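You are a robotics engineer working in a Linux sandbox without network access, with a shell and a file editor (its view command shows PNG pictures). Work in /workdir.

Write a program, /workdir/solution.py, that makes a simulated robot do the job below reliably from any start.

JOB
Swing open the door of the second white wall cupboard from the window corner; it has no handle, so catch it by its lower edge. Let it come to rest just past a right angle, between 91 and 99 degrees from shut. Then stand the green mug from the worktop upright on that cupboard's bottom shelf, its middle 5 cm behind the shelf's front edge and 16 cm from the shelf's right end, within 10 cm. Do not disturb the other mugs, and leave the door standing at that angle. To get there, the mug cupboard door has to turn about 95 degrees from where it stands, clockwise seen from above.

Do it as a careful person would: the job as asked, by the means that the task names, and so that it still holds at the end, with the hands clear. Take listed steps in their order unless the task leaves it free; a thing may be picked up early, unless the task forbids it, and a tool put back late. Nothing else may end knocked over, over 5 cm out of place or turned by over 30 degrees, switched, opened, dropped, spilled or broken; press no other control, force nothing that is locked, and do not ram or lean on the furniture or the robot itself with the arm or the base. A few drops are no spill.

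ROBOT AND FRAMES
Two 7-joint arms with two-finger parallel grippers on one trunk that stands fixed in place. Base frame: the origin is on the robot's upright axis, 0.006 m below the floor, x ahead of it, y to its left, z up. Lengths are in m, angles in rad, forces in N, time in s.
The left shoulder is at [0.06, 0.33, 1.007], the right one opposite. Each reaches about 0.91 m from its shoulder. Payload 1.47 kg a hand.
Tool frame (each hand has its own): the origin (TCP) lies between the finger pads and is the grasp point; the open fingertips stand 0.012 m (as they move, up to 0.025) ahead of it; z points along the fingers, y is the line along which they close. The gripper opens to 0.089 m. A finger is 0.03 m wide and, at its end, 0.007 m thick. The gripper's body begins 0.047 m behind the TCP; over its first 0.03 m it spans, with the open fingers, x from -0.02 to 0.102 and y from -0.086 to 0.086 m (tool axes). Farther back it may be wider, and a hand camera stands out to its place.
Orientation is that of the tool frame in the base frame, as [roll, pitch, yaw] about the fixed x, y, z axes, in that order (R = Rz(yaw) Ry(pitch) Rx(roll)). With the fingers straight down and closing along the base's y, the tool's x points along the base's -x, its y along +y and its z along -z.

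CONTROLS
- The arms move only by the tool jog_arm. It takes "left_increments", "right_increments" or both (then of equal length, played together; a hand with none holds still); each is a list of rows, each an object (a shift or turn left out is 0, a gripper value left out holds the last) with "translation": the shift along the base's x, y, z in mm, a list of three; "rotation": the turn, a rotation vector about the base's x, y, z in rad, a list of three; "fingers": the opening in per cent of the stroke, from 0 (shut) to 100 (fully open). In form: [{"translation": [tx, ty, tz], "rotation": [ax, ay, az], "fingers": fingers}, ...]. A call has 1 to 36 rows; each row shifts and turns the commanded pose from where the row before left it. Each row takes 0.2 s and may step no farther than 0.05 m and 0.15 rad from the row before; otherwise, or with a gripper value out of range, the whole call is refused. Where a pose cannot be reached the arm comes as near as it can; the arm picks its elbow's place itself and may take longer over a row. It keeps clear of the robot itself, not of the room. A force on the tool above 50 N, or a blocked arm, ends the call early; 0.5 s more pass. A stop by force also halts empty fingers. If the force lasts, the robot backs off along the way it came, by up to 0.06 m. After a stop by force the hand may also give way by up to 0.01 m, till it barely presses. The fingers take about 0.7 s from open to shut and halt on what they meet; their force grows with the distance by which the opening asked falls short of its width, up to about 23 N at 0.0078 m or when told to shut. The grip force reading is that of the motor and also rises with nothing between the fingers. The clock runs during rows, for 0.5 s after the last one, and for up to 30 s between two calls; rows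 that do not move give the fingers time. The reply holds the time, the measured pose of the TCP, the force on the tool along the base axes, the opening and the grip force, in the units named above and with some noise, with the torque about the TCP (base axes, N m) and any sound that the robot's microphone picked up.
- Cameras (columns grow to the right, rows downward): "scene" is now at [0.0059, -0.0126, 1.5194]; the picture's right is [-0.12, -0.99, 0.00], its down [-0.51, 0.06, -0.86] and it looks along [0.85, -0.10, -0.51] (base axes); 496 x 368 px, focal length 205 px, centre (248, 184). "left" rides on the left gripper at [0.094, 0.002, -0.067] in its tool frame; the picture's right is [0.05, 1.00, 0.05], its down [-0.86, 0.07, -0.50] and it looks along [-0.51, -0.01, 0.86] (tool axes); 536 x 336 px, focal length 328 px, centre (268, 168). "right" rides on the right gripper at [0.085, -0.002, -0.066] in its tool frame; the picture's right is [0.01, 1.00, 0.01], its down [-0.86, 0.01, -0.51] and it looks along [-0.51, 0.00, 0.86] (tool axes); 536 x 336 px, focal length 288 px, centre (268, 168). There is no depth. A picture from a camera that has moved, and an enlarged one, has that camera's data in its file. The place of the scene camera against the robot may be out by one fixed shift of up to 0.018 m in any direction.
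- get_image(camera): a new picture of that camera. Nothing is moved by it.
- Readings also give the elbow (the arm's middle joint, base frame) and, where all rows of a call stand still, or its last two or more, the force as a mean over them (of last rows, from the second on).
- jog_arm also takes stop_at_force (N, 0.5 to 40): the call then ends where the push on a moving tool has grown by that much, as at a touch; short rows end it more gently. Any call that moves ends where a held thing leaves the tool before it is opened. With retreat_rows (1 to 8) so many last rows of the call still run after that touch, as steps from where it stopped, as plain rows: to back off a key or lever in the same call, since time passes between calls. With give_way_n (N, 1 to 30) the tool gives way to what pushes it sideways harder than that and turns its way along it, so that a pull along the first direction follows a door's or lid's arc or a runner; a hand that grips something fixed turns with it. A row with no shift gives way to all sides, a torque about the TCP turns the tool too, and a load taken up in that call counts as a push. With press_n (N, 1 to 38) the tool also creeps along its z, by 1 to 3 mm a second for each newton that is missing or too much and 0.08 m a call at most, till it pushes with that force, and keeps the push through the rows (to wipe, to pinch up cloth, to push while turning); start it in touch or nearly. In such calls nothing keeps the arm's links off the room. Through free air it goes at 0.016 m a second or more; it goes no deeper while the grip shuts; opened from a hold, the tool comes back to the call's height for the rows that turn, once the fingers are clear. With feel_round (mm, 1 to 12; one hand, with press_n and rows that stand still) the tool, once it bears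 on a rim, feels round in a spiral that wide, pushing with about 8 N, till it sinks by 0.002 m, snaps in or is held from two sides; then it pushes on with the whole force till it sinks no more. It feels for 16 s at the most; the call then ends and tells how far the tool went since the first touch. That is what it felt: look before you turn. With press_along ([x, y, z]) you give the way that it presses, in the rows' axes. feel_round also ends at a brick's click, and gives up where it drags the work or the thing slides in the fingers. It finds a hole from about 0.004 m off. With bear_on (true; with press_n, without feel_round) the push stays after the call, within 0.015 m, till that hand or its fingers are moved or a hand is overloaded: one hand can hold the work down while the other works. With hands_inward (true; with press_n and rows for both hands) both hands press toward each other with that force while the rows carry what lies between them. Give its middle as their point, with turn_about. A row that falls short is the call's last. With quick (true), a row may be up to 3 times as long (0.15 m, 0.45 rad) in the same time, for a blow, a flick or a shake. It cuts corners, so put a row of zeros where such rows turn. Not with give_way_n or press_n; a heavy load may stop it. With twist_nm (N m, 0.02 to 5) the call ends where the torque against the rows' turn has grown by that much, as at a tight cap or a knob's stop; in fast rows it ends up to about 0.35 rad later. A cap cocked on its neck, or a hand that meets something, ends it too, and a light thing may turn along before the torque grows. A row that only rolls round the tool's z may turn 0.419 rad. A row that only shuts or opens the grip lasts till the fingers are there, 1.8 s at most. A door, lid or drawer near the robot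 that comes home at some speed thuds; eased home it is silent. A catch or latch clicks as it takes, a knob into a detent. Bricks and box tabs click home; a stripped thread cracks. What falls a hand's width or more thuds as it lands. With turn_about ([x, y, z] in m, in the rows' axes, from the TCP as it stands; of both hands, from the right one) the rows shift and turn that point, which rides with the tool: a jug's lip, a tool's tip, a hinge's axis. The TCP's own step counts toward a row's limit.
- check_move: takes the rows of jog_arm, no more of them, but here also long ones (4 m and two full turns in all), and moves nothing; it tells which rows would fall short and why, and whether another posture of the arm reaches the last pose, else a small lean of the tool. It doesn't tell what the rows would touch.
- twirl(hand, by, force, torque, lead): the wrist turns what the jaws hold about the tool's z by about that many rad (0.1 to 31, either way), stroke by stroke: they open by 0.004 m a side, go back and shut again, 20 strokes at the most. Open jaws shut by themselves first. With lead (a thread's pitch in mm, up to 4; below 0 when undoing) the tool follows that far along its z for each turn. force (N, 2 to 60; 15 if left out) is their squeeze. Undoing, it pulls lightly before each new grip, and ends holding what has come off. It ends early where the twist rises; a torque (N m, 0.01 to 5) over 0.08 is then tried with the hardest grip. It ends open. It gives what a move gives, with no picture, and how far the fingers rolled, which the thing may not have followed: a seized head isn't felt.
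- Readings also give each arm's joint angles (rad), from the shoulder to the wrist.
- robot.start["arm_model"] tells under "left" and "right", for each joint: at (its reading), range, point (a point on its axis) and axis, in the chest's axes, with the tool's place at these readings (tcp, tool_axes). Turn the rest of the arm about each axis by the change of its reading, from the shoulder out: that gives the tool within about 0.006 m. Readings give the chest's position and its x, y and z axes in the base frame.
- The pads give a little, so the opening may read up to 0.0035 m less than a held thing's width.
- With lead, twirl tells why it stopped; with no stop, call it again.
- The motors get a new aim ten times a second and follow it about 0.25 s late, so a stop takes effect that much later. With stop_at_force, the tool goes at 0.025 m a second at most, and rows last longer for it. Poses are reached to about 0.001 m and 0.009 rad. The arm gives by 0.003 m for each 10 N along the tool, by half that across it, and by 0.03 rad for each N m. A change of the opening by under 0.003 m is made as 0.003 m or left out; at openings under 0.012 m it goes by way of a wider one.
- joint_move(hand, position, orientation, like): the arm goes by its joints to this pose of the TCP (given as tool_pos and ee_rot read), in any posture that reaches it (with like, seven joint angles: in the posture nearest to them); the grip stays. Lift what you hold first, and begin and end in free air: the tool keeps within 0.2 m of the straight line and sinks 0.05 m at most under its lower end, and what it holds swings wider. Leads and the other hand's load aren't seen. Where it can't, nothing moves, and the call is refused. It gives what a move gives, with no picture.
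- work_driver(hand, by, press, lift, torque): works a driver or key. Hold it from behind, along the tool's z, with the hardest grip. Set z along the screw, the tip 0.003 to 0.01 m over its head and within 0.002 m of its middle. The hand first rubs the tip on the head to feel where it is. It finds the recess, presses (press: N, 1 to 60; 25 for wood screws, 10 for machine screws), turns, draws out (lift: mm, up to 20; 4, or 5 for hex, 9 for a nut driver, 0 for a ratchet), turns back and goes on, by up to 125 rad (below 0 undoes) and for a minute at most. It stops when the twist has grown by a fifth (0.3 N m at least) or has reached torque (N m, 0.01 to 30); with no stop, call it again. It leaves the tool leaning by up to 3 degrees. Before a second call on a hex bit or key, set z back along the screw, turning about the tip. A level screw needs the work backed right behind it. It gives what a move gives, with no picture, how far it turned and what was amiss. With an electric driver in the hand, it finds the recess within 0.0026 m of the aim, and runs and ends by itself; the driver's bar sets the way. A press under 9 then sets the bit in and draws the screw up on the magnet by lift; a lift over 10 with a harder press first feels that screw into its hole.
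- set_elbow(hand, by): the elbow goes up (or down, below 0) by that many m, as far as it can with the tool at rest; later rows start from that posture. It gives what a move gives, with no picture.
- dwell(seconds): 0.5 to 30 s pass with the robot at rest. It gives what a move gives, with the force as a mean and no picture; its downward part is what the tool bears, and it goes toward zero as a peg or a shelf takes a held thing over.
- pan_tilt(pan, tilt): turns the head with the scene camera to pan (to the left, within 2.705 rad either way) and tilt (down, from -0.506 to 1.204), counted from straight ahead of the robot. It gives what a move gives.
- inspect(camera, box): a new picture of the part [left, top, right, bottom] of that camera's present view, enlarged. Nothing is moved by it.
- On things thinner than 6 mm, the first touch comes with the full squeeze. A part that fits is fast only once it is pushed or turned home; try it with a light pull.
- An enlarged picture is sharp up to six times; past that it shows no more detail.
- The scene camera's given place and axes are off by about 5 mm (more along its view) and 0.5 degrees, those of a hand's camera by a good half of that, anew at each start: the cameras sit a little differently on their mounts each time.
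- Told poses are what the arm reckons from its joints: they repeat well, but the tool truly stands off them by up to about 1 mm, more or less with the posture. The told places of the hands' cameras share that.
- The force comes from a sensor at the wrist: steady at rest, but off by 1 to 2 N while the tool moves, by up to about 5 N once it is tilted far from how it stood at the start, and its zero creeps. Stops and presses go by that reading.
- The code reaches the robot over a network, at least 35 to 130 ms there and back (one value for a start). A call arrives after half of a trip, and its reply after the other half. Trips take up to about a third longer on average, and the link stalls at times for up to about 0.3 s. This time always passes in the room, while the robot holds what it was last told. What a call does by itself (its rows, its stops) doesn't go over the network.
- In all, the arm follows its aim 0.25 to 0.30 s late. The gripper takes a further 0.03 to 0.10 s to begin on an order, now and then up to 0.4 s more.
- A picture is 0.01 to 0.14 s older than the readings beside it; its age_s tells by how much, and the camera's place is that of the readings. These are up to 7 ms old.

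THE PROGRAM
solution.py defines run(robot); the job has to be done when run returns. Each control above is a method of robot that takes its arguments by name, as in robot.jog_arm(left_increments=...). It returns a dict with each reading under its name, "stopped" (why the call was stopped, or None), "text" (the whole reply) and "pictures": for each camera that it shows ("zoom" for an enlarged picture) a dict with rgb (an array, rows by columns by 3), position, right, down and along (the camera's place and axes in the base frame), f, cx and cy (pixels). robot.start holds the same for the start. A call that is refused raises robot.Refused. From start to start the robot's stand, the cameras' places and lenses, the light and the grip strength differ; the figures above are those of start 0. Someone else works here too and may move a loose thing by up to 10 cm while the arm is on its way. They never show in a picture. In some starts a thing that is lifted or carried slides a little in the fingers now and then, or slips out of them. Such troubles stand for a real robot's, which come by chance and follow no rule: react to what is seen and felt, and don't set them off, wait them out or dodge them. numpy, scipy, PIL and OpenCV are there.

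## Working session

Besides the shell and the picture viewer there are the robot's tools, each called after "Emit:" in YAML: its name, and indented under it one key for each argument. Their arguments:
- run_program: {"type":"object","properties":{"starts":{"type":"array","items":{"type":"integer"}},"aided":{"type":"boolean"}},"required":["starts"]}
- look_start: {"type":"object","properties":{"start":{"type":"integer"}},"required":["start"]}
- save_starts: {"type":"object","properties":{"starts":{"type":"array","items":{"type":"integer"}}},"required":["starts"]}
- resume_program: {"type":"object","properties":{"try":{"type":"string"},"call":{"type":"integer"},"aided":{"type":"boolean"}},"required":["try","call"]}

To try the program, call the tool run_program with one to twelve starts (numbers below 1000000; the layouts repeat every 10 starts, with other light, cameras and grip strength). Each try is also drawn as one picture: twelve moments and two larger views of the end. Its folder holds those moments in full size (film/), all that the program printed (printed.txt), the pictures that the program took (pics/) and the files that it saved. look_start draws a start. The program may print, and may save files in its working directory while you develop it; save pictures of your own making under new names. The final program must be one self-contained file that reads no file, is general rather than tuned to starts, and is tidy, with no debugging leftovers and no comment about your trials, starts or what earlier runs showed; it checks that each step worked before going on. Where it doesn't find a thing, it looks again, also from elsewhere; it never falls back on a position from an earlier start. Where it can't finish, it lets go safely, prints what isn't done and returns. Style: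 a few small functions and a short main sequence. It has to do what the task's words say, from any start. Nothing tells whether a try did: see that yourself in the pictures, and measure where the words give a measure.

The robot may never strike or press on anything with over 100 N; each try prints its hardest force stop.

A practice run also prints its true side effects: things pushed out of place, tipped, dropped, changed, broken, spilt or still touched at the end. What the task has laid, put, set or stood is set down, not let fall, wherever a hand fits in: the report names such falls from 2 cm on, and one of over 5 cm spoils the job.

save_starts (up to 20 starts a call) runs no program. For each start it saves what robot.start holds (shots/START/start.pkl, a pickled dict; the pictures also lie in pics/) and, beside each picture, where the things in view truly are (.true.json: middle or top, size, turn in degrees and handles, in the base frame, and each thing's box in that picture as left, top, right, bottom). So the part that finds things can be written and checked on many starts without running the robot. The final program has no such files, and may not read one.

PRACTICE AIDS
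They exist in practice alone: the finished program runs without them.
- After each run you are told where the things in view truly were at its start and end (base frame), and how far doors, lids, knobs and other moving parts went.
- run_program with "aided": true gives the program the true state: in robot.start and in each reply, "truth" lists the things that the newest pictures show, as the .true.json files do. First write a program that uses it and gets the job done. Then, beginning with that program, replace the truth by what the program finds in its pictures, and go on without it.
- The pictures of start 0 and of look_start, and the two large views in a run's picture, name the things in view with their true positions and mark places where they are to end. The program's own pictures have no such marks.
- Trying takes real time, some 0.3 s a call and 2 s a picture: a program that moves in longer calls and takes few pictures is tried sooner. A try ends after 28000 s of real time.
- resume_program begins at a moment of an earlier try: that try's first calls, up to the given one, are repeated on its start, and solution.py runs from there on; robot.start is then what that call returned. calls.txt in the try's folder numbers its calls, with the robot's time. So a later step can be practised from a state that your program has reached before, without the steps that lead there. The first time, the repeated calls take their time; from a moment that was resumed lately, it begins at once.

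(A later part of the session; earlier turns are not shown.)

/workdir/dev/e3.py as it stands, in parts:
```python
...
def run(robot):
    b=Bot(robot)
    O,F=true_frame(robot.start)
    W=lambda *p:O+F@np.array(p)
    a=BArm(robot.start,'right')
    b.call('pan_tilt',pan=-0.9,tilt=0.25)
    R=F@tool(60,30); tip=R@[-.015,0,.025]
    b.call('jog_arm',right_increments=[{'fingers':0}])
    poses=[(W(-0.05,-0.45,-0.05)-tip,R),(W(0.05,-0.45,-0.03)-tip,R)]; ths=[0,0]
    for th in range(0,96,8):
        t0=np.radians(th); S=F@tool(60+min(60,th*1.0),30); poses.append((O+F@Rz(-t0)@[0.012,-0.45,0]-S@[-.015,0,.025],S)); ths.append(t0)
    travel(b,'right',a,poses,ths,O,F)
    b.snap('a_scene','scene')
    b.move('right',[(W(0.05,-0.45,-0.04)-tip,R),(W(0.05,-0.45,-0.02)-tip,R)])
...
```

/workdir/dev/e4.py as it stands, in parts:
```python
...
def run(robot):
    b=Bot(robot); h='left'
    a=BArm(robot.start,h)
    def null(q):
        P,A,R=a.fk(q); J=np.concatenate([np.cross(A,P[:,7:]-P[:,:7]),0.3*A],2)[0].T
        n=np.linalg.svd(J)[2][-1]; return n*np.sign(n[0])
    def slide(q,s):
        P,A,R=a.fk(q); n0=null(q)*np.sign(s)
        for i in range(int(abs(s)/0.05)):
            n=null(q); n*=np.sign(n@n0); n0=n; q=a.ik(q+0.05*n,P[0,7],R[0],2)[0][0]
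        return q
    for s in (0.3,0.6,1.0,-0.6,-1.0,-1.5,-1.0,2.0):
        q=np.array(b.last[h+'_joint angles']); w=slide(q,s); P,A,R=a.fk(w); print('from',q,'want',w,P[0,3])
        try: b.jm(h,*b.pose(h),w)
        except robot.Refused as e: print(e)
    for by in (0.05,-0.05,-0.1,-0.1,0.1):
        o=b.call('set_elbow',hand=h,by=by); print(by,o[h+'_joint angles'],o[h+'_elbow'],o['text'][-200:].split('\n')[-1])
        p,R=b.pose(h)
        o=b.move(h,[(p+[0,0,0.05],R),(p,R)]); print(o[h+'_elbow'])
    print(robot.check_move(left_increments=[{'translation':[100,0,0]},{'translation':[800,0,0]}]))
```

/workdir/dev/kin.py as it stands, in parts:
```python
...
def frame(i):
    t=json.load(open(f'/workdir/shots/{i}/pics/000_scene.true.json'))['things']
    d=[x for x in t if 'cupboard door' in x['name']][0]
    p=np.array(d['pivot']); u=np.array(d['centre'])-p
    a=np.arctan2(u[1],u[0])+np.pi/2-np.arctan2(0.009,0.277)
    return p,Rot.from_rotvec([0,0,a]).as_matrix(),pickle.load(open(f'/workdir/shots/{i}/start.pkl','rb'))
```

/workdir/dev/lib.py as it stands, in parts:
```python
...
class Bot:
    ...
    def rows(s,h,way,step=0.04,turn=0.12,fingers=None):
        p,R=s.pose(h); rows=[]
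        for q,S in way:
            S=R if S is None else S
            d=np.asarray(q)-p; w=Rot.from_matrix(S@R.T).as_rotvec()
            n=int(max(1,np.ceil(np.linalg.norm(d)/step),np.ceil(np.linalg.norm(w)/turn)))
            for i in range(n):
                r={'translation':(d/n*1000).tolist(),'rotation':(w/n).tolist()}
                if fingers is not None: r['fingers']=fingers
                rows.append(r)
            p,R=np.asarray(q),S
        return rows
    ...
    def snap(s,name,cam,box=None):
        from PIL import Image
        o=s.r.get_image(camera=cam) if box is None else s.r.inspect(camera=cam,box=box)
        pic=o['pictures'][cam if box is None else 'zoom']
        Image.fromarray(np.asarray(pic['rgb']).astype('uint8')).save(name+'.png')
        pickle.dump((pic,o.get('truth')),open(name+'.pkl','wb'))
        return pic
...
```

```bash
cd /workdir; python - <<'E'
import sys; sys.path.insert(0,'dev')
from kin import *
np.set_printoptions(precision=3,suppress=True,linewidth=170)
O,F,s=frame(1)
for h in ('right','left'):
    m=s['arm_model'][h]
    for k in m: print(k,np.array(m[k]))
print({k:(v if k!='rgb' else (v.shape,v.dtype)) for k,v in s['pictures']['scene'].items()})
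for i in range(20):
    t=json.load(open(f'/workdir/shots/{i}/pics/000_scene.true.json'))['things']
    print([x['size'] for x in t if x['name']=='mug'],end='')
E
cat runs/011_start1/printed.txt | head -60; ls runs/011_start1 runs/010_start1 runs/005_start1
```

```text
at [ 1.136 -0.731 -0.521  1.725 -0.382  2.046 -2.59 ]
range [[-3.054  3.054]
 [-2.025  2.059]
 [-3.054  3.054]
 [-0.052  3.159]
 [-3.054  3.054]
 [-1.658  3.107]
 [-3.054  3.054]]
point [[ 0.06  -0.33   0.   ]
 [ 0.06  -0.33   0.   ]
 [-0.022 -0.507  0.218]
 [ 0.016 -0.488  0.249]
 [ 0.262 -0.37   0.469]
 [ 0.262 -0.37   0.469]
 [ 0.327 -0.33   0.372]]
axis [[ 0.     0.     1.   ]
 [-0.907  0.421  0.   ]
 [-0.281 -0.605  0.745]
 [-0.631  0.701  0.332]
 [ 0.758  0.465  0.458]
 [-0.523  0.852  0.001]
 [ 0.     0.001 -1.   ]]
slides [False False False False False False False]
tcp [ 0.327 -0.33   0.223]
tool_axes [[-1.     0.001  0.   ]
 [ 0.001  1.     0.001]
 [ 0.     0.001 -1.   ]]
at [ 1.563 -0.914 -0.568  1.688 -0.558  2.204 -2.303]
range [[-3.054  3.054]
 [-2.025  2.059]
 [-3.054  3.054]
 [-0.052  3.159]
 [-3.054  3.054]
 [-1.658  3.107]
 [-3.054  3.054]]
point [[0.06  0.33  0.   ]
 [0.06  0.33  0.   ]
 [0.058 0.562 0.179]
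 [0.087 0.535 0.214]
 [0.276 0.386 0.469]
 [0.276 0.386 0.469]
 [0.327 0.33  0.372]]
axis [[ 0.     0.    -1.   ]
 [ 1.     0.008  0.   ]
 [ 0.006 -0.792 -0.61 ]
 [ 0.84   0.335 -0.426]
 [-0.539  0.599 -0.592]
 [ 0.743  0.669  0.   ]
 [-0.    -0.     1.   ]]
slides [False False False False False False False]
tcp [0.327 0.33  0.223]
tool_axes [[-1.    -0.001 -0.   ]
 [-0.001  1.     0.   ]
 [ 0.     0.    -1.   ]]
{'position': array([-0.038, -0.086,  1.517]), 'right': array([-0.801, -0.598,  0.   ]), 'down': array([-0.319,  0.427, -0.846]), 'along': array([ 0.506, -0.678, -0.533]), 'f': 220.8, 'cx': 248.0, 'cy': 184.0, 'age_s': 0.017, 'rgb': ((368, 496, 3), dtype('uint8'))}
[[0.117, 0.078, 0.092]][[0.117, 0.078, 0.092]][[0.117, 0.078, 0.092]][[0.117, 0.078, 0.092]][[0.117, 0.078, 0.092]][[0.117, 0.078, 0.092]][[0.117, 0.078, 0.092]][[0.117, 0.078, 0.092]][[0.117, 0.078, 0.092]][[0.117, 0.078, 0.092]][[0.117, 0.078, 0.092]][[0.117, 0.078, 0.092]][[0.117, 0.078, 0.092]][[0.117, 0.078, 0.092]][[0.117, 0.078, 0.092]][[0.117, 0.078, 0.092]][[0.117, 0.078, 0.092]][[0.117, 0.078, 0.092]][[0.117, 0.078, 0.092]][[0.117, 0.078, 0.092]]plan 1.1771616088523185 0.8597490463403463 [-0.237 -1.017 -1.066  2.433  1.862  0.726  0.498] [-0.357 -0.855 -1.037  2.447  1.91   0.892  0.557]
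[[-0.357 -0.855 -1.037  2.447  1.91   0.892  0.557]
 [ 0.006 -0.624 -1.378  2.099  1.904  1.006  0.656]
 [-0.221 -0.645 -1.136  2.181  1.93   0.953  0.699]
 [-0.356 -0.78  -1.014  2.31   1.78   0.972  0.824]
 [-0.446 -0.896 -0.921  2.425  1.674  1.001  0.939]
 [-0.494 -0.989 -0.839  2.526  1.618  1.033  1.032]
 [-0.496 -1.053 -0.76   2.606  1.613  1.061  1.091]
 [-0.442 -1.071 -0.686  2.658  1.656  1.083  1.106]
 [-0.333 -1.023 -0.627  2.667  1.732  1.111  1.075]
 [-0.182 -0.897 -0.604  2.622  1.813  1.165  1.016]
 [-0.049 -0.743 -0.57   2.553  1.937  1.19   0.928]
 [ 0.052 -0.578 -0.525  2.462  2.096  1.183  0.825]
 [ 0.134 -0.38  -0.515  2.327  2.221  1.207  0.771]
 [ 0.187 -0.165 -0.524  2.155  2.321  1.241  0.771]]
right err mm [-0.6  0.1 -0.3] q [-0.349, -0.866, -1.04, 2.447, 1.906, 0.881, 0.557] F [0.2, 0.0, 0.4] w 0.0
right err mm [ 0.8 -0.1  0.4] q [0.017, -0.663, -1.351, 2.079, 1.881, 0.953, 0.66] F [0.1, -0.1, -0.1] w 0.0
stopped stopped in row 14 (right hand): the force on the tool changed by as much as was asked; the commanded pose now lies on the row's line, as far along as the tool got
right err mm [  0.1  -0.2 -19.3] q [-0.003, -0.649, -1.309, 2.046, 1.88, 0.922, 0.709] F [0.3, -0.5, 0.0] w 0.0
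time: 20.5
left_tool_pos: [0.3268, 0.3298, 1.2296]
left_ee_rot: [-3.142, 0.0, -3.142]
left_wrist_force: [-0.1, -0.1, -0.5]
left_ft_torque: [0.02, -0.01, 0.0]
left_width: 0.0887
left_finger_force: 0.1
left_joint angles: [1.562, -0.915, -0.569, 1.688, -0.559, 2.204, -2.304]
left_elbow: [0.0869, 0.5349, 1.2209]
right_tool_pos: [0.2008, -0.8731, 1.3042]
right_ee_rot: [-0.002, 1.052, -0.525]
right_wrist_force: [0.3, -0.5, 0.0]
right_ft_torque: [-0.01, 0.06, 0.03]
right_width: 0.0
right_finger_force: 18.7
right_joint angles: [-0.003, -0.649, -1.309, 2.046, 1.88, 0.922, 0.709]
right_elbow: [-0.1071, -0.38, 1.2489]
right joints allow a turn about the tool's z of: [2.443, -3.84]
chest position: [-0.0001, -0.0003, 1.0068]
chest axes: [[1.0, 0.0, 0.0], [0.0, 1.0, 0.0001], [0.0, -0.0001, 1.0]]
head pan, tilt: [-0.902, 0.248]
stopped in row 14 (right hand): the force on the tool changed by as much as was asked; the commanded pose now lies on the row's line, as far along as the tool got
touch [ 0.05  -0.45   0.001]
right err mm [ 0.4 -0.4  0.3] q [0.005, -0.654, -1.319, 2.049, 1.883, 0.93, 0.693] F [0.0, 0.2, 0.0] w 0.0
right err mm [-0.   0.4  0.1] q [-0.12, -0.688, -1.197, 2.136, 1.892, 0.899, 0.686] F [0.2, -0.4, 0.2] w 0.0
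right err mm [-0.7 -0.5  0. ] q [-0.131, -0.7, -1.187, 2.152, 1.904, 0.902, 0.674] F [0.1, -0.4, -0.1] w 0.0
0.02 [ 0.4  0.1 -0.1] [0.0]
right err mm [-0.6 -1.5 -1. ] q [-0.154, -0.703, -1.166, 2.162, 1.897, 0.888, 0.681] F [0.0, -4.4, -0.8] w 0.0
0.016 [ 4.4  0.  -0.8] [0.1]
right err mm [-0.6  0.5 -1.1] q [-0.169, -0.716, -1.15, 2.18, 1.897, 0.892, 0.668] F [-0.3, -3.1, -2.1] w 0.0
0.012 [ 3.1 -0.3 -2.1] [0.9]
right err mm [1.9 1.6 1.1] q [-0.18, -0.723, -1.133, 2.19, 1.895, 0.888, 0.674] F [-0.5, -1.4, -2.6] w 0.0
0.008 [ 1.4 -0.5 -2.6] [1.7]
right err mm [ 0.2 -0.6  1.3] q [-0.194, -0.73, -1.119, 2.199, 1.902, 0.88, 0.665] F [0.9, -1.6, -0.9] w 0.0
0.004 [ 1.6  0.9 -0.9] [2.0]
right err mm [-0.1  0.9 -0.3] q [-0.218, -0.742, -1.094, 2.218, 1.908, 0.864, 0.67] F [0.8, -1.7, -0.7] w 0.0
0.0 [ 1.7  0.8 -0.7] [2.5]
right err mm [-0.2 -1.2 -0.6] q [-0.222, -0.745, -1.094, 2.225, 1.906, 0.871, 0.658] F [-0.3, -2.1, -0.5] w 0.0
-0.004 [ 2.1 -0.3 -0.5] [2.7]
right err mm [ 0.3  0.4 -0.1] q [-0.241, -0.757, -1.073, 2.241, 1.906, 0.864, 0.658] F [0.4, -1.6, -1.7] w 0.0
-0.008 [ 1.6  0.4 -1.7] [3.5]
runs/005_start1:
calls.txt
film
film.png
pics
printed.txt
solution.py

runs/010_start1:
calls.txt
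film
film.png
pics
printed.txt
solution.py

runs/011_start1:
a_scene.pkl
a_scene.png
b_right.pkl
b_right.png
c_right.pkl
c_right.png
calls.txt
d15_scene.pkl
d15_scene.png
d30_scene.pkl
d30_scene.png
d45_scene.pkl
d45_scene.png
d60_scene.pkl
d60_scene.png
d75_scene.pkl
d75_scene.png
d85_scene.pkl
d85_scene.png
d94_scene.pkl
d94_scene.png
e_right.pkl
e_right.png
f_scene.pkl
f_scene.png
f_zoom.pkl
f_zoom.png
film
film.png
pics
printed.txt
solution.py
```

```bash
mkdir -p /workdir/src; cd /workdir; cat > src/a_core.py <<'E'
"""Swing the second wall cupboard open by its door's lower edge and stand the green mug inside.

Poses are 4 x 4 matrices in the base frame. The cupboard's own frame has its origin at the foot
of the hinge, with x into the wall, y to the left and z up from the cupboard's underside.
"""
from itertools import accumulate, product

import cv2
import numpy as np
from numpy.linalg import inv, norm
from scipy.optimize import least_squares
from scipy.spatial.transform import Rotation

DOOR_GOAL = 95.0                            # degrees from shut
DOOR_HEIGHT = 0.91
DOOR_THICKNESS = 0.018
LIP = 0.010                                 # the door's lower edge hangs this far under the cupboard
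SHELF_FRONT, SHELF_TOP, SIDE_WALL = 0.03, 0.018, 0.02
MUG_HEIGHT, MUG_FOOT, MUG_RIM = 0.092, 0.031, 0.039     # height and radii
HOOK = (-0.015, 0, 0.025)                   # upper corner of the shut fingers, in tool axes


class Unfinished(Exception):
    """A step failed for good."""


# ---------------------------------------------------------------- geometry

def pose(point=(0, 0, 0), yaw=0.0, lean=0.0, roll=0.0):
    """The pose at a point whose z leans from upright toward yaw and is then rolled (degrees)."""
    matrix = np.eye(4)
    matrix[:3, :3] = Rotation.from_euler("ZYZ", [yaw, lean, roll], degrees=True).as_matrix()
    matrix[:3, 3] = point
    return matrix


def shifted(start, shift):
    return pose(shift) @ start


def apply(frame, points):
    return np.asarray(points) @ frame[:3, :3].T + frame[:3, 3]


def offset(start, end):
    """The shift and the rotation vector that lead from one pose to another."""
    return end[:3, 3] - start[:3, 3], Rotation.from_matrix(end[:3, :3] @ start[:3, :3].T).as_rotvec()


def line(start, end, count):
    """So many evenly spaced poses after start, up to end."""
    shift, turn = offset(start, end)
    parts = np.arange(1, count + 1)[:, None] / count
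    poses = np.tile(start, (count, 1, 1))
    poses[:, :3, :3] = Rotation.from_rotvec(parts * turn).as_matrix() @ start[:3, :3]
    poses[:, :3, 3] += parts * shift
    return list(poses)


def box_gap(points, low, high):
    """Distance of points from a box, below zero inside it."""
    out = np.maximum(np.subtract(low, points), np.subtract(points, high))
    return norm(np.maximum(out, 0), axis=-1) + np.minimum(out.max(-1), 0)


class Room:
    """What is known of the cupboard and of the things that the arms have to keep off."""

    def __init__(self, frame, width):
        self.frame, self.width = frame, width
        self.door = 0.0
        self.worktop = -0.42
        self.mug = None

    def gaps(self, points, swing_to=None):
        """Distances of points from the wall cupboards, the door's sweep, the worktop and its clutter."""
        local = apply(inv(self.frame), points)
        x, y, z = np.moveaxis(local, -1, 0)
        sweep = np.radians(sorted([self.door, self.door if swing_to is None else swing_to]))
        angle = np.clip(np.arctan2(-x, -y), *sweep)
        on_door = np.stack([x * np.cos(angle) - y * np.sin(angle), x * np.sin(angle) + y * np.cos(angle), z], -1)
        door = box_gap(on_door, [0, -self.width, -LIP], [DOOR_THICKNESS, 0, 9])
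        cupboards = box_gap(local, [0, -9, -LIP], [9, 9, 9])
        if self.door > 45:
            inside = -box_gap(local, [-9, SIDE_WALL - self.width, SHELF_TOP], [0.15, 0, 0.29])
            cupboards = np.maximum(cupboards, inside)
        clutter = box_gap(local, [-0.08, -9, -9], [9, 9, self.worktop + 0.2])
        return np.minimum(door, cupboards), z - self.worktop, clutter


# ---------------------------------------------------------------- arms

class Arm:
    """One arm: its readings, its moves, and its kinematics for many postures at once."""

    def __init__(self, body, hand):
        self.body, self.hand = body, hand
        model, chest = body.readings["arm_model"][hand], body.readings["chest position"]
        self.zero = np.array(model["at"])
        self.low, self.high = np.transpose(model["range"])
        self.pivots = np.add(model["point"], chest)
        self.axes = np.array(model["axis"]) / norm(model["axis"], axis=1, keepdims=True)
        self.twists = np.zeros((7, 4, 4))
        self.twists[:, :3, :3] = np.cross(np.eye(3), self.axes[:, None])
        self.twists[:, :3, 3] = np.cross(self.pivots, self.axes)
        self.home = pose(np.add(model["tcp"], chest))
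        self.home[:3, :3] = Rotation.from_matrix(np.transpose(model["tool_axes"])).as_matrix()
        shoulder, upper, elbow, wrist, flange = self.pivots[[1, 2, 3, 4, 6]]
        back = self.axes[4] * np.sign(self.axes[4] @ (elbow - wrist))
        balls = [(2, (shoulder + upper) / 2, 0.07), (2, upper, 0.06), (3, elbow, 0.075),
                 (3, wrist + 0.22 * back, 0.05), (4, wrist + 0.12 * back, 0.055), (4, wrist, 0.07), (5, flange, 0.05)]
        balls += [(6, apply(self.home, centre), radius) for centre, radius in (
            ((0, 0, -0.12), 0.045), ((0.085, 0, -0.07), 0.03), ((0, 0.06, -0.07), 0.025),
            ((0, -0.06, -0.07), 0.025), ((0, 0, 0), 0.025))]
        self.links, self.centres, self.radii = map(np.array, zip(*balls))

    def read(self, name):
        return np.array(self.body.readings[f"{self.hand}_{name}"])

    def tool(self):
        matrix = pose(self.read("tool_pos"))
        matrix[:3, :3] = Rotation.from_euler("xyz", self.read("ee_rot")).as_matrix()
        return matrix

    def frames(self, postures):
        turn = (np.atleast_2d(postures) - self.zero).T[..., None, None]
        twists = self.twists[:, None]
        steps = np.eye(4) + np.sin(turn) * twists + (1 - np.cos(turn)) * (twists @ twists)
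        return np.stack(list(accumulate(steps, np.matmul)), 1)

    def balls(self, postures):
        """Centres of the balls that cover the arm; the last five are the hand's."""
        frames = self.frames(postures)[:, self.links]
        return np.einsum("nbij,bj->nbi", frames[..., :3, :3], self.centres) + frames[..., :3, 3]

    def follow(self, postures, goals, rounds):
        """Track the goals with the least joint motion, as jog_arm does; gives postures and misses."""
        for _ in range(rounds):
            frames = self.frames(postures)
            tools = frames[:, -1] @ self.home
            axes = np.einsum("nkij,kj->nki", frames[..., :3, :3], self.axes)
            pivots = np.einsum("nkij,kj->nki", frames[..., :3, :3], self.pivots) + frames[..., :3, 3]
            miss = np.hstack([goals[:, :3, 3] - tools[:, :3, 3],
                              0.15 * np.cross(tools[:, :3, :3], goals[:, :3, :3], axis=1).sum(2)])
            rates = np.concatenate([np.cross(axes, tools[:, None, :3, 3] - pivots), 0.3 * axes], 2)
            step = (rates @ np.linalg.solve(rates.swapaxes(1, 2) @ rates + 2e-4 * np.eye(6), miss[..., None]))[..., 0]
            postures = np.clip(postures + step / np.maximum(1, 2 * abs(step).max(1, keepdims=True)), self.low, self.high)
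        return postures, norm(self.frames(postures)[:, -1] @ self.home - goals, axis=(1, 2))

    def jog(self, rows, **options):
        """Play rows of any number; tells whether they were stopped."""
        return any(self.body.call("jog_arm", **{f"{self.hand}_increments": rows[first:first + 36]}, **options)["stopped"]
                   for first in range(0, len(rows), 36))

    def move(self, way, step=0.04, **options):
        """Go through the poses of a way; tells whether the last one was reached without a stop."""
        rows = []
        for start, end in zip([self.tool(), *way], way):
            shift, turn = offset(start, end)
            count = int(max(norm(shift) / step, norm(turn) / min(0.14, 4 * step))) + 1
            rows += [{"translation": list(1000 * shift / count), "rotation": list(turn / count)}] * count
        if self.jog(rows, **options):
            return False
        shift, turn = offset(self.tool(), way[-1])
        return norm(shift) < 0.008 and norm(turn) < 0.05

    def grip(self, opening):
        self.jog([{"fingers": opening}])


class Body:
    """The robot with its newest readings."""

    def __init__(self, robot):
        self.robot, self.readings = robot, dict(robot.start)
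        self.right, self.left = Arm(self, "right"), Arm(self, "left")

    def call(self, control, **arguments):
        reply = getattr(self.robot, control)(**arguments)
        self.readings.update(reply)
        return reply

    def look(self, camera, box=None):
        reply = self.call("inspect", camera=camera, box=box) if box else self.call("get_image", camera=camera)
        return View(reply["pictures"]["zoom" if box else camera])

    def face(self, point):
        x, y, z = np.subtract(point, self.readings["chest position"]) - [0, 0, 0.55]
        self.call("pan_tilt", pan=np.arctan2(y, x), tilt=np.clip(np.arctan2(-z, np.hypot(x, y)), -0.5, 1.2))


# ---------------------------------------------------------------- planning

def strain(arm, room, postures, swing_to):
    """How badly postures near the joints' ends, the room and the rest of the robot."""
    balls = arm.balls(postures)
    other = arm.body.left if arm is arm.body.right else arm.body.right
    cupboards, worktop, clutter = room.gaps(balls, swing_to)
    mast = norm(balls[..., :2], axis=-1) - 0.08
    stand = box_gap(balls, arm.pivots[0] - [0, 0, 1], arm.pivots[0]) - 0.07
    twin = (norm(balls[:, :, None] - other.balls(other.read("joint angles")), axis=-1) - other.radii).min(-1)
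    mug = 1 + 0 * mast if room.mug is None else norm(balls - apply(room.mug, [0, 0, 0.05]), axis=-1) - 0.07
    stand[:, :3], worktop[:, 0] = 1, 1
    cupboards[:, -1] = clutter[:, -1] = 1
    gaps = np.min([cupboards, worktop, clutter, mast, stand, twin, mug], 0) - arm.radii
    margins = np.minimum(postures - arm.low, arm.high - postures)
    return ((np.maximum(0, 0.04 - gaps) / 0.04) ** 2).sum(1) + 10 * (np.maximum(0, 0.45 - margins) ** 2).sum(1)


def rehearse(arm, room, postures, ways, swing_to=None):
    """The cost of following one way from each posture, and the postures at their ends."""
    cost = 0
    for goals in ways.swapaxes(0, 1):
        reached, miss = arm.follow(postures, goals, 4)
        cost = cost + strain(arm, room, reached, swing_to) + 100 * (miss > 0.004) + ((reached - postures) ** 2).sum(1)
        postures = reached
    return cost, postures


def plan(arm, room, ways, prices=0.0, swing_to=None):
    """Choose the best of some ways, and a free lead to its start that leaves the arm well posed for it.

    Gives the cost (over 100 where nothing is in reach), the way's index and the lead's poses.
    """
    ways, random, now = np.array(ways), np.random.default_rng(0), arm.read("joint angles")
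    prices = np.broadcast_to(prices, len(ways))
    picks = np.arange(1500) % len(ways)
    goals, _ = arm.follow(0.85 * random.uniform(arm.low, arm.high, (len(picks), 7)), ways[picks, 0], 25)
    cost = rehearse(arm, room, goals, ways[picks], swing_to)[0] + prices[picks] + 0.5 * norm(goals - now, axis=1)
    best = np.repeat(np.argsort(cost)[:30], 15)
    picks, goals = picks[best], goals[best]
    bows = random.normal(size=goals.shape) * random.uniform(0, 0.7, (len(goals), 1))
    leads = np.stack([arm.frames(now + part * (goals - now) + np.sin(np.pi * part) * bows)[:, -1] @ arm.home
                      for part in np.linspace(0, 1, 21)[1:]], 1)
    leads[:, -1] = ways[picks, 0]
    lead_cost, arrived = rehearse(arm, room, np.tile(now, (len(leads), 1)), leads)
    fingers = np.min(room.gaps(leads[:, :-1, :3, 3]), 0)
    cost = (lead_cost + ((np.maximum(0, 0.07 - fingers) / 0.03) ** 2).sum(1) + prices[picks]
            + rehearse(arm, room, arrived, ways[picks], swing_to)[0])
    return cost.min(), picks[cost.argmin()], list(leads[cost.argmin()])
E
cat > dev/t_plan.py <<'E'
import sys,time,pickle,json; sys.path.insert(0,'/workdir/dev')
exec(open('/workdir/src/a_core.py').read())
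import kin
np.set_printoptions(precision=3,suppress=True,linewidth=170)
class View:
    def __init__(s,p): pass
class Fake:
    def __init__(s,start): s.start=start
def setup(i):
    O,F,s=kin.frame(i); T=np.eye(4); T[:3,:3]=F; T[:3,3]=O
    b=Body(Fake(s)); r=Room(T,0.555); return b,r
def teleport(arm,room,way):
    q=arm.read('joint angles')[None]; out=[]
    for g in way:
        q,e=arm.follow(q,g[None],5); out.append((q[0],e[0]))
    T=arm.frames(q)[0,-1]@arm.home
    arm.body.readings[arm.hand+'_joint angles']=q[0]; arm.body.readings[arm.hand+'_tool_pos']=T[:3,3]
    import warnings; warnings.simplefilter('ignore')
    arm.body.readings[arm.hand+'_ee_rot']=Rotation.from_matrix(T[:3,:3]).as_euler('xyz')
    return out
def hooked(room,angle,radius,yaw,depth=0.02,z=0.0):
    return room.frame@pose(apply(pose(yaw=-angle),[depth,-radius,z]),yaw,60)@inv(pose(HOOK))
if __name__=='__main__':
  for i in range(10):
    b,r=setup(i); a=b.right; r.mug=r.frame@pose([-0.12,-0.557,-0.425])
    t=time.time()
    ways=[];keys=[]
    for end,rad,y0,y1 in product((95,85,75,65),(0.36,0.42,0.48),(50,65),(80,100,120)):
        ways.append([hooked(r,0,rad,y0,-0.05,-0.06),hooked(r,0,rad,y0,0.05,-0.04)]+[hooked(r,end*f,rad,y0+(y1-y0)*min(1,1.5*f)) for f in np.linspace(0,1,10)]); keys.append((end,rad,y0,y1))
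    c,k,lead=plan(a,r,ways,[(95-k[0])*1.0 for k in keys],95)
    print(i,round(c,2),keys[k],round(time.time()-t,1))
    teleport(a,r,lead); o=teleport(a,r,ways[k])
    print('   ',o[0][0],o[-1][0],np.array([strain(a,r,q[None],95)[0] for q,e in o]).round(2))
E
python dev/t_plan.py
```

```text
0 12.06 (95, 0.36, 65, 100) 1.0
    [ 0.45   0.116 -0.514  1.99   2.708  1.159  0.5  ] [ 0.699  1.037 -0.332  0.428  2.638  0.604  0.951] [1.69 0.95 0.47 0.34 0.32 0.32 0.37 0.54 0.56 0.62 0.83 0.37]
1 11.69 (95, 0.42, 50, 120) 1.0
    [-0.038 -1.21  -1.061  2.451  2.311  0.509 -0.145] [ 1.527 -1.038 -1.28   1.869  1.846  0.463  0.369] [1.22 0.44 0.32 0.32 0.32 0.32 0.32 0.32 0.46 0.83 0.99 1.01]
2 10.41 (95, 0.36, 65, 120) 1.0
    [ 0.374 -1.329 -1.105  2.254  1.998  0.336  0.07 ] [ 1.573 -1.061 -1.313  1.754  1.563  0.475  0.654] [1.58 0.64 0.6  0.34 0.32 0.32 0.33 0.38 0.37 0.52 0.65 0.66]
3 10.02 (95, 0.48, 50, 120) 1.0
    [ 0.48  -0.323 -0.713  2.343  2.741  1.047  0.161] [ 0.848  0.912 -0.627  0.779  2.707  0.988  1.159] [1.41 0.53 0.34 0.22 0.26 0.21 0.24 0.3  0.35 0.42 0.36 0.43]
4 10.33 (95, 0.36, 65, 120) 1.0
    [ 0.434 -1.32  -1.139  2.224  1.996  0.352  0.047] [ 1.623 -1.073 -1.346  1.713  1.517  0.488  0.682] [1.58 0.62 0.61 0.34 0.32 0.32 0.34 0.39 0.37 0.52 0.63 0.63]
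5 14.23 (95, 0.36, 65, 120) 1.0
    [ 0.147 -1.304 -0.994  2.55   2.22   0.449 -0.027] [ 1.598 -0.903 -1.341  1.893  1.972  0.578  0.347] [1.58 0.55 0.6  0.37 0.32 0.35 0.56 0.73 0.7  0.98 1.28 1.5 ]
6 9.64 (95, 0.48, 50, 120) 1.0
    [ 0.384 -0.478 -0.787  2.44   2.616  1.021  0.151] [ 0.961  0.667 -0.732  1.258  2.701  1.166  1.054] [1.23 0.43 0.3  0.22 0.26 0.21 0.24 0.3  0.4  0.5  0.58 0.5 ]
7 11.02 (95, 0.36, 65, 120) 1.0
    [ 0.19  -1.337 -1.058  2.388  1.87   0.377  0.274] [ 1.365 -0.891 -1.282  1.951  1.799  0.638  0.587] [1.58 0.69 0.56 0.32 0.32 0.32 0.32 0.35 0.36 0.54 0.73 0.96]
8 12.7 (95, 0.48, 65, 120) 1.0
    [-0.055 -1.084 -0.96   2.518  2.036  0.636  0.338] [ 0.522  0.338 -0.658  1.617  2.615  1.121  0.836] [1.58 0.67 0.27 0.25 0.24 0.21 0.26 0.31 0.51 0.74 1.76 1.45]
9 12.54 (95, 0.36, 65, 120) 1.0
    [ 0.136 -1.495 -0.992  2.429  1.858  0.226  0.241] [ 1.319 -1.032 -1.177  2.003  1.799  0.487  0.491] [1.58 0.71 0.56 0.32 0.32 0.32 0.32 0.33 0.36 0.59 0.8  0.87]
```

```bash
cd /workdir; python - <<'E'
s=open('src/a_core.py').read()
s=s.replace("""    margins = np.minimum(postures - arm.low, arm.high - postures)
""","""    margins = np.minimum(postures - arm.low, arm.high - postures)
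    margins[:, 3] = np.minimum(margins[:, 3], postures[:, 3] - 0.3)     # keep the elbow bent
""").replace("self.worktop + 0.2]","self.worktop + 0.23]")
open('src/a_core.py','w').write(s)
E
cat > src/c_job.py <<'E'


# ---------------------------------------------------------------- the door

def hooked(room, angle, radius, yaw, depth, height=0.0):
    """The hand's pose with the tip of its shut fingers so deep behind the door's face at this angle."""
    return room.frame @ pose(apply(pose(yaw=-angle), [depth, -radius, height]), yaw, 60) @ inv(pose(HOOK))


def swing_way(room, end, radius, first_yaw, last_yaw):
    """Under the lower edge, up beside it, along the door's arc, and down and away from it."""
    side = np.sign(end - room.door)
    start, depth = room.width - 0.075, DOOR_THICKNESS / 2 + side * 0.012
    way = [hooked(room, room.door, start, first_yaw, depth + side * 0.03, -0.04),
           hooked(room, room.door, start, first_yaw, depth + side * 0.03)]
    for part in np.linspace(0, 1, 11):
        early = min(1, 1.6 * part)
        way.append(hooked(room, room.door + part * (end - room.door), start + early * (radius - start),
                          first_yaw + early * (last_yaw - first_yaw), depth))
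    return way + [hooked(room, end, radius, last_yaw, depth + side * 0.03, -0.04)]


def plan_swing(arm, room):
    """The best swing of this arm toward the goal, which it need not reach."""
    x, y, _ = apply(inv(room.frame), arm.pivots[0])
    shut = room.door < 10
    ends = [end for end in (DOOR_GOAL, 80, 70, 55) if end == DOOR_GOAL or end > room.door + 20]
    bearing = np.degrees(np.arctan2(0.03 - y, -0.42 - x))
    choices = [(end, room.width - inset, 60 if shut else bearing + turn, bearing + turn)
               for end, inset, turn in product(ends, (0.075, 0.13, 0.19) if shut else (0.075,), (-20, 0, 20, 35))]
    cost, index, lead = plan(arm, room, [swing_way(room, *choice) for choice in choices],
                             [0.4 * (DOOR_GOAL - choice[0]) for choice in choices], DOOR_GOAL)
    return cost, arm, lead, choices[index]


# ---------------------------------------------------------------- the mug

def carry_way(room, mug, hold, yaw, aside):
    """Up from the mug's place, round the cupboard's lower edge and in over the shelf, heading at yaw."""
    x, y, z = apply(inv(room.frame), mug[:3, 3])
    spot = np.array([SHELF_FRONT + 0.045, SIDE_WALL - room.width + 0.155 - aside, SHELF_TOP + 0.03])
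    turn = yaw - np.degrees(np.arctan2(hold[1, 2], hold[0, 2]))
    lifted = shifted(mug, [0, 0, 0.05])
    clear = shifted(mug, room.frame[:3, :3] @ [min(0, -0.12 - x), 0, 0.2])
    before = room.frame @ pose([-0.12, spot[1] - 0.18 * np.tan(np.radians(yaw)) / 2, spot[2]], turn)
    inside = room.frame @ pose(spot, turn)
    return [place @ hold for place in [lifted, *line(lifted, clear, 2), *line(clear, before, 5), *line(before, inside, 3)]]


def plan_grasp(arm, room, mug):
    """The side grip that suits both the mug's place and the shelf; gives the cost, the lead and the grip."""
    holds, ways, prices = [], [], []
    for turn, tilt, yaw, aside in product((-55, -40, -20, 0, 20, 40, 55), (5, 13, 22), (0, 15, 28), (0, 0.04)):
        hold = pose((0, 0, MUG_HEIGHT - 0.027), turn, 90 + tilt, 180) @ pose((0, 0, -0.004))
        holds.append(hold)
        ways.append([mug @ hold @ pose((0, 0, -back)) for back in (0.1, 0.05, 0)] + carry_way(room, mug, hold, yaw, aside))
        prices.append(50 * aside)
    cost, index, lead = plan(arm, room, ways, prices)
    return cost, lead, holds[index], ways[index]
E
cat > dev/t_plan2.py <<'E'
import sys; sys.path.insert(0,'/workdir/dev')
from t_plan import *
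exec(open('/workdir/src/c_job.py').read())
def report(a,r,way,o,sw=None):
    Q=np.array([q for q,e in o]); B=a.balls(Q); g=[(x-a.radii) for x in r.gaps(B,sw)]
    g[0][:,-1]=1; g[2][:,-1]=1; g[1][:,0]=1
    return 'cup %.3f top %.3f clut %.3f marg %.2f j4 %.2f-%.2f miss %.3f'%(g[0].min(),g[1].min(),g[2].min(),np.minimum(Q-a.low,a.high-Q).min(),Q[:,3].min(),Q[:,3].max(),max(e for q,e in o))
rng=np.random.default_rng(int(sys.argv[1]))
for i in range(10):
    b,r=setup(i); a=b.right; r.mug=r.frame@pose([-0.12,-0.557,-0.425])
    while r.door!=95:
        t=time.time()
        c,a,lead,ch=min([plan_swing(a,r) for a in (b.right,b.left)],key=lambda x:x[0])
        way=swing_way(r,*ch); o=teleport(a,r,lead); l=report(a,r,lead,o); o=teleport(a,r,way)
        print(i,a.hand,round(c,1),np.round(ch,2),round(time.time()-t,1),'\n     lead',l,'\n     way ',report(a,r,way,o,ch[0]))
        r.door=ch[0]
        teleport(a,r,line(a.tool(),a.tool()@pose([0,0,-0.1]),3))
    a=b.right; d=rng.normal(size=2); d*=0.1/norm(d)*(int(sys.argv[1])>0)
    mug=r.frame@pose([-0.12+d[0],-0.557+d[1],-0.425]); r.mug=None; t=time.time()
    c,lead,hold,way=plan_grasp(a,r,mug)
    o=teleport(a,r,lead); l=report(a,r,lead,o); o=teleport(a,r,way); e=inv(r.frame)@way[-1]
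    print('  mug',d,round(c,1),'turn %.0f tilt %.0f yaw %.0f y %.3f'%(np.degrees(np.arctan2(hold[1,2],hold[0,2])),-np.degrees(np.arcsin(hold[2,2])),np.degrees(np.arctan2(e[1,2],e[0,2])),e[1,3]),round(time.time()-t,1),'\n     lead',l,'\n     way ',report(a,r,way,o))
E
python dev/t_plan2.py 0
```

```text
0 right 18.3 [ 95.     0.43  60.   103.23] 2.1 
     lead cup 0.008 top 0.210 clut -0.014 marg 0.47 j4 1.69-1.91 miss 0.000 
     way  cup 0.017 top 0.148 clut -0.014 marg 0.31 j4 0.63-2.28 miss 0.000
  mug [ 0. -0.] 4.6 turn -0 tilt 5 yaw 28 y -0.382 1.1 
     lead cup 0.167 top 0.032 clut 0.144 marg 0.40 j4 1.48-2.76 miss 0.000 
     way  cup 0.026 top 0.023 clut 0.076 marg 0.40 j4 0.80-2.76 miss 0.000
1 right 21.1 [ 95.     0.48  60.   102.82] 2.0 
     lead cup -0.011 top 0.187 clut -0.014 marg 0.61 j4 1.56-2.10 miss 0.000 
     way  cup -0.010 top 0.126 clut -0.014 marg 0.26 j4 2.04-2.83 miss 0.000
  mug [0. 0.] 4.3 turn -40 tilt 13 yaw 15 y -0.381 1.0 
     lead cup 0.109 top 0.058 clut 0.071 marg 0.40 j4 1.67-2.75 miss 0.000 
     way  cup 0.045 top 0.036 clut 0.032 marg 0.37 j4 1.50-2.79 miss 0.000
2 right 20.5 [ 95.     0.48  60.   102.24] 2.0 
     lead cup -0.012 top 0.139 clut -0.014 marg 0.60 j4 1.53-2.04 miss 0.000 
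     way  cup -0.006 top 0.100 clut -0.014 marg 0.28 j4 1.98-2.75 miss 0.000
  mug [-0.  0.] 2.4 turn -40 tilt 13 yaw 0 y -0.380 1.1 
     lead cup 0.172 top 0.054 clut 0.106 marg 0.46 j4 2.30-2.70 miss 0.000 
     way  cup 0.048 top 0.036 clut 0.032 marg 0.42 j4 1.28-2.74 miss 0.000
3 right 16.7 [ 95.     0.43  60.   118.75] 2.1 
     lead cup 0.017 top 0.211 clut -0.014 marg 0.52 j4 1.73-1.97 miss 0.000 
     way  cup 0.020 top 0.157 clut -0.014 marg 0.52 j4 0.72-2.31 miss 0.000
  mug [0. 0.] 3.2 turn -20 tilt 13 yaw 28 y -0.382 1.1 
     lead cup 0.145 top 0.058 clut 0.151 marg 0.68 j4 1.59-2.43 miss 0.000 
     way  cup 0.027 top 0.036 clut 0.060 marg 0.64 j4 0.76-2.45 miss 0.000
4 right 20.2 [ 95.     0.48  60.   101.51] 2.1 
     lead cup -0.010 top 0.162 clut -0.014 marg 0.60 j4 1.52-2.02 miss 0.000 
     way  cup -0.005 top 0.125 clut -0.014 marg 0.28 j4 1.96-2.74 miss 0.000
  mug [-0. -0.] 2.8 turn -40 tilt 13 yaw 0 y -0.380 1.1 
     lead cup 0.088 top 0.058 clut 0.106 marg 0.50 j4 1.05-2.65 miss 0.000 
     way  cup 0.048 top 0.036 clut 0.032 marg 0.47 j4 1.25-2.69 miss 0.000
5 right 23.8 [ 80.     0.48  60.   125.13] 2.0 
     lead cup 0.002 top 0.211 clut -0.014 marg 0.65 j4 1.76-2.40 miss 0.000 
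     way  cup 0.002 top 0.148 clut -0.014 marg 0.35 j4 2.33-2.81 miss 0.000
5 right 2.1 [ 95.     0.48 125.13 125.13] 2.0 
     lead cup 0.090 top 0.165 clut 0.162 marg 0.38 j4 2.55-2.78 miss 0.000 
     way  cup 0.025 top 0.210 clut 0.213 marg 0.57 j4 2.00-2.57 miss 0.000
  mug [-0.  0.] 3.3 turn -40 tilt 13 yaw 0 y -0.380 1.0 
     lead cup 0.083 top 0.058 clut 0.080 marg 0.39 j4 1.61-2.77 miss 0.000 
     way  cup 0.048 top 0.036 clut 0.032 marg 0.23 j4 1.59-2.93 miss 0.000
6 right 18.1 [ 95.     0.37  60.   118.92] 2.1 
     lead cup 0.000 top 0.210 clut -0.014 marg 0.60 j4 1.74-2.07 miss 0.000 
     way  cup 0.005 top 0.196 clut -0.014 marg 0.49 j4 1.15-2.34 miss 0.000
  mug [-0. -0.] 2.6 turn -40 tilt 13 yaw 28 y -0.382 1.1 
     lead cup 0.146 top 0.058 clut 0.098 marg 0.67 j4 1.48-2.19 miss 0.000 
     way  cup 0.027 top 0.036 clut 0.032 marg 0.64 j4 1.03-2.32 miss 0.000
7 right 21.3 [ 95.     0.48  60.   118.94] 2.2 
     lead cup -0.015 top 0.177 clut -0.014 marg 0.62 j4 1.57-2.14 miss 0.000 
     way  cup -0.013 top 0.134 clut -0.014 marg 0.38 j4 2.08-2.78 miss 0.000
  mug [-0. -0.] 3.8 turn -40 tilt 13 yaw 0 y -0.380 1.1 
     lead cup 0.145 top 0.041 clut 0.106 marg 0.29 j4 2.10-2.87 miss 0.000 
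     way  cup 0.048 top 0.036 clut 0.032 marg 0.25 j4 1.47-2.91 miss 0.000
8 right 19.9 [ 95.     0.48  60.   123.08] 2.1 
     lead cup 0.025 top 0.072 clut -0.014 marg 0.46 j4 1.01-2.21 miss 0.000 
     way  cup -0.003 top 0.096 clut -0.014 marg 0.30 j4 1.63-2.64 miss 0.000
  mug [-0. -0.] 2.6 turn -40 tilt 22 yaw 28 y -0.382 1.1 
     lead cup 0.171 top 0.027 clut 0.100 marg 0.52 j4 2.15-2.39 miss 0.000 
     way  cup 0.029 top 0.036 clut 0.029 marg 0.52 j4 1.19-2.56 miss 0.000
9 right 22.0 [ 95.     0.43  60.   105.59] 2.2 
     lead cup 0.015 top 0.206 clut -0.014 marg 0.68 j4 1.75-2.19 miss 0.000 
     way  cup -0.014 top 0.125 clut -0.014 marg 0.34 j4 2.13-2.82 miss 0.000
  mug [0. 0.] 6.3 turn -55 tilt 13 yaw 15 y -0.381 1.1 
     lead cup 0.146 top 0.023 clut 0.051 marg 0.48 j4 2.35-2.67 miss 0.000 
     way  cup 0.045 top 0.036 clut 0.007 marg 0.39 j4 1.59-2.77 miss 0.000
```

```bash
cd /workdir; python - <<'E'
s=open('src/a_core.py').read()
s=s.replace("angle = np.clip(np.arctan2(-x, -y), *sweep)","angle = np.clip(np.arctan2(-x, -y)[..., -1:], *sweep)")
s=s.replace('''        """Distances of points from the wall cupboards, the door's sweep, the worktop and its clutter."""''',
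'''        """Distances of points from the wall cupboards, the worktop and the things at its back.

        With swing_to, the door goes along with the last point up to that angle.
        """''')
s=s.replace("""    gaps = np.min([cupboards, worktop, clutter, mast, stand, twin, mug], 0) - arm.radii
""","""    hard = np.minimum(cupboards, worktop) - arm.radii
    soft = np.min([clutter, mast, stand, twin, mug], 0) - arm.radii
""")
s=s.replace("""    return ((np.maximum(0, 0.04 - gaps) / 0.04) ** 2).sum(1) + 10 * (np.maximum(0, 0.45 - margins) ** 2).sum(1)
""","""    return ((np.maximum(0, 0.05 - hard) / 0.035) ** 4 + (np.maximum(0, 0.04 - soft) / 0.04) ** 2).sum(1) + (
        10 * np.maximum(0, 0.45 - margins) ** 2).sum(1)
""")
open('src/a_core.py','w').write(s)
s=open('src/c_job.py').read()
s=s.replace("""        ways.append([mug @ hold @ pose((0, 0, -back)) for back in (0.1, 0.05, 0)] + carry_way(room, mug, hold, yaw, aside))
""","""        ways.append(approach_way(mug, hold) + carry_way(room, mug, hold, yaw, aside))
""").replace('''def carry_way(''','''def approach_way(mug, hold):
    """From a look over the mug's rim, down to just before it, and round it."""
    return [shifted(mug @ hold @ pose((0, 0, -0.1)), [0, 0, 0.05]), mug @ hold @ pose((0, 0, -0.065)), mug @ hold]


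def carry_way(''')
open('src/c_job.py','w').write(s)
E
python dev/t_plan2.py 1
```

```text
0 right 16.0 [ 95.     0.43  60.   103.23] 2.1 
     lead cup 0.022 top 0.211 clut -0.014 marg 0.48 j4 1.73-1.90 miss 0.000 
     way  cup 0.025 top 0.148 clut -0.014 marg 0.36 j4 0.62-2.29 miss 0.000
  mug [0.039 0.092] 4.3 turn -0 tilt 5 yaw 15 y -0.381 1.1 
     lead cup 0.132 top 0.071 clut 0.036 marg 0.56 j4 1.72-2.41 miss 0.000 
     way  cup 0.045 top 0.023 clut 0.038 marg 0.52 j4 0.47-2.41 miss 0.001
1 right 14.1 [ 95.     0.37  60.   102.82] 2.2 
     lead cup 0.024 top 0.181 clut -0.014 marg 0.59 j4 1.80-2.32 miss 0.000 
     way  cup 0.025 top 0.210 clut -0.014 marg 0.51 j4 2.04-2.63 miss 0.000
  mug [ 0.025 -0.097] 7.1 turn -40 tilt 22 yaw 28 y -0.382 1.2 
     lead cup 0.158 top 0.080 clut 0.070 marg 0.31 j4 2.06-2.85 miss 0.000 
     way  cup 0.029 top 0.036 clut 0.004 marg 0.24 j4 1.29-2.92 miss 0.000
2 right 15.3 [ 95.     0.37  60.   117.24] 2.4 
     lead cup 0.029 top 0.208 clut -0.014 marg 0.67 j4 1.70-2.08 miss 0.000 
     way  cup 0.025 top 0.204 clut -0.014 marg 0.66 j4 1.87-2.50 miss 0.000
  mug [0.09  0.044] 16.0 turn -20 tilt 5 yaw 0 y -0.380 1.2 
     lead cup 0.162 top 0.053 clut 0.064 marg 0.35 j4 2.27-2.81 miss 0.000 
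     way  cup 0.056 top 0.023 clut -0.026 marg 0.35 j4 1.39-2.81 miss 0.000
3 right 14.3 [ 95.     0.37  60.   103.75] 2.3 
     lead cup 0.016 top 0.211 clut -0.014 marg 0.52 j4 1.73-1.97 miss 0.000 
     way  cup 0.025 top 0.184 clut -0.014 marg 0.39 j4 0.87-2.27 miss 0.000
  mug [-0.068  0.073] 3.2 turn -20 tilt 13 yaw 28 y -0.382 1.1 
     lead cup 0.134 top 0.092 clut 0.201 marg 0.64 j4 1.42-2.14 miss 0.000 
     way  cup 0.027 top 0.036 clut 0.128 marg 0.51 j4 0.66-2.28 miss 0.000
4 right 15.6 [ 95.     0.37  60.   101.51] 2.1 
     lead cup 0.022 top 0.210 clut -0.014 marg 0.64 j4 1.67-2.05 miss 0.000 
     way  cup 0.025 top 0.210 clut -0.014 marg 0.50 j4 1.93-2.56 miss 0.000
  mug [0.078 0.063] 9.9 turn -20 tilt 5 yaw -0 y -0.380 1.1 
     lead cup 0.154 top 0.080 clut 0.055 marg 0.43 j4 2.04-2.73 miss 0.000 
     way  cup 0.056 top 0.023 clut -0.014 marg 0.43 j4 1.37-2.73 miss 0.000
5 right 14.9 [ 95.     0.37  60.   125.13] 2.1 
     lead cup 0.025 top 0.215 clut -0.014 marg 0.72 j4 1.74-2.37 miss 0.000 
     way  cup 0.025 top 0.147 clut -0.014 marg 0.45 j4 1.97-2.71 miss 0.000
  mug [0.005 0.1  ] 2.0 turn -40 tilt 13 yaw 15 y -0.381 1.1 
     lead cup 0.157 top 0.053 clut 0.073 marg 0.61 j4 2.19-2.37 miss 0.000 
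     way  cup 0.045 top 0.036 clut 0.026 marg 0.51 j4 1.66-2.60 miss 0.000
6 right 14.2 [ 95.     0.37  60.   103.92] 2.1 
     lead cup 0.014 top 0.211 clut -0.014 marg 0.61 j4 1.74-2.07 miss 0.000 
     way  cup 0.025 top 0.211 clut -0.014 marg 0.43 j4 1.29-2.40 miss 0.000
  mug [-0.098 -0.022] 2.3 turn -40 tilt 13 yaw 0 y -0.380 1.1 
     lead cup 0.166 top 0.043 clut 0.185 marg 0.59 j4 1.92-2.25 miss 0.000 
     way  cup 0.048 top 0.036 clut 0.129 marg 0.53 j4 0.67-2.50 miss 0.000
7 right 16.3 [ 95.     0.37  60.   118.94] 2.1 
     lead cup 0.022 top 0.205 clut -0.014 marg 0.75 j4 1.74-2.15 miss 0.000 
     way  cup 0.025 top 0.205 clut -0.014 marg 0.57 j4 2.05-2.59 miss 0.000
  mug [-0.063  0.078] 1.9 turn -55 tilt 13 yaw 15 y -0.381 1.1 
     lead cup 0.163 top 0.051 clut 0.108 marg 0.61 j4 2.22-2.37 miss 0.000 
     way  cup 0.045 top 0.036 clut 0.070 marg 0.52 j4 1.48-2.59 miss 0.000
8 right 13.6 [ 95.     0.37  60.   108.08] 2.1 
     lead cup 0.020 top 0.133 clut -0.014 marg 0.60 j4 1.62-2.22 miss 0.000 
     way  cup 0.025 top 0.164 clut -0.014 marg 0.34 j4 1.68-2.53 miss 0.000
  mug [ 0.013 -0.099] 3.7 turn -40 tilt 13 yaw 15 y -0.381 1.1 
     lead cup 0.145 top 0.039 clut 0.093 marg 0.47 j4 1.89-2.68 miss 0.000 
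     way  cup 0.045 top 0.036 clut 0.018 marg 0.30 j4 1.34-2.86 miss 0.000
9 right 15.4 [ 95.     0.48  60.   120.59] 2.2 
     lead cup 0.023 top 0.170 clut -0.014 marg 0.74 j4 1.70-2.19 miss 0.000 
     way  cup 0.025 top 0.116 clut -0.014 marg 0.35 j4 2.13-2.81 miss 0.000
  mug [-0.095 -0.031] 7.2 turn -55 tilt 22 yaw 0 y -0.420 1.1 
     lead cup 0.149 top 0.122 clut 0.153 marg 0.47 j4 2.36-2.69 miss 0.000 
     way  cup 0.030 top 0.036 clut 0.100 marg 0.14 j4 1.37-3.02 miss 0.000
```

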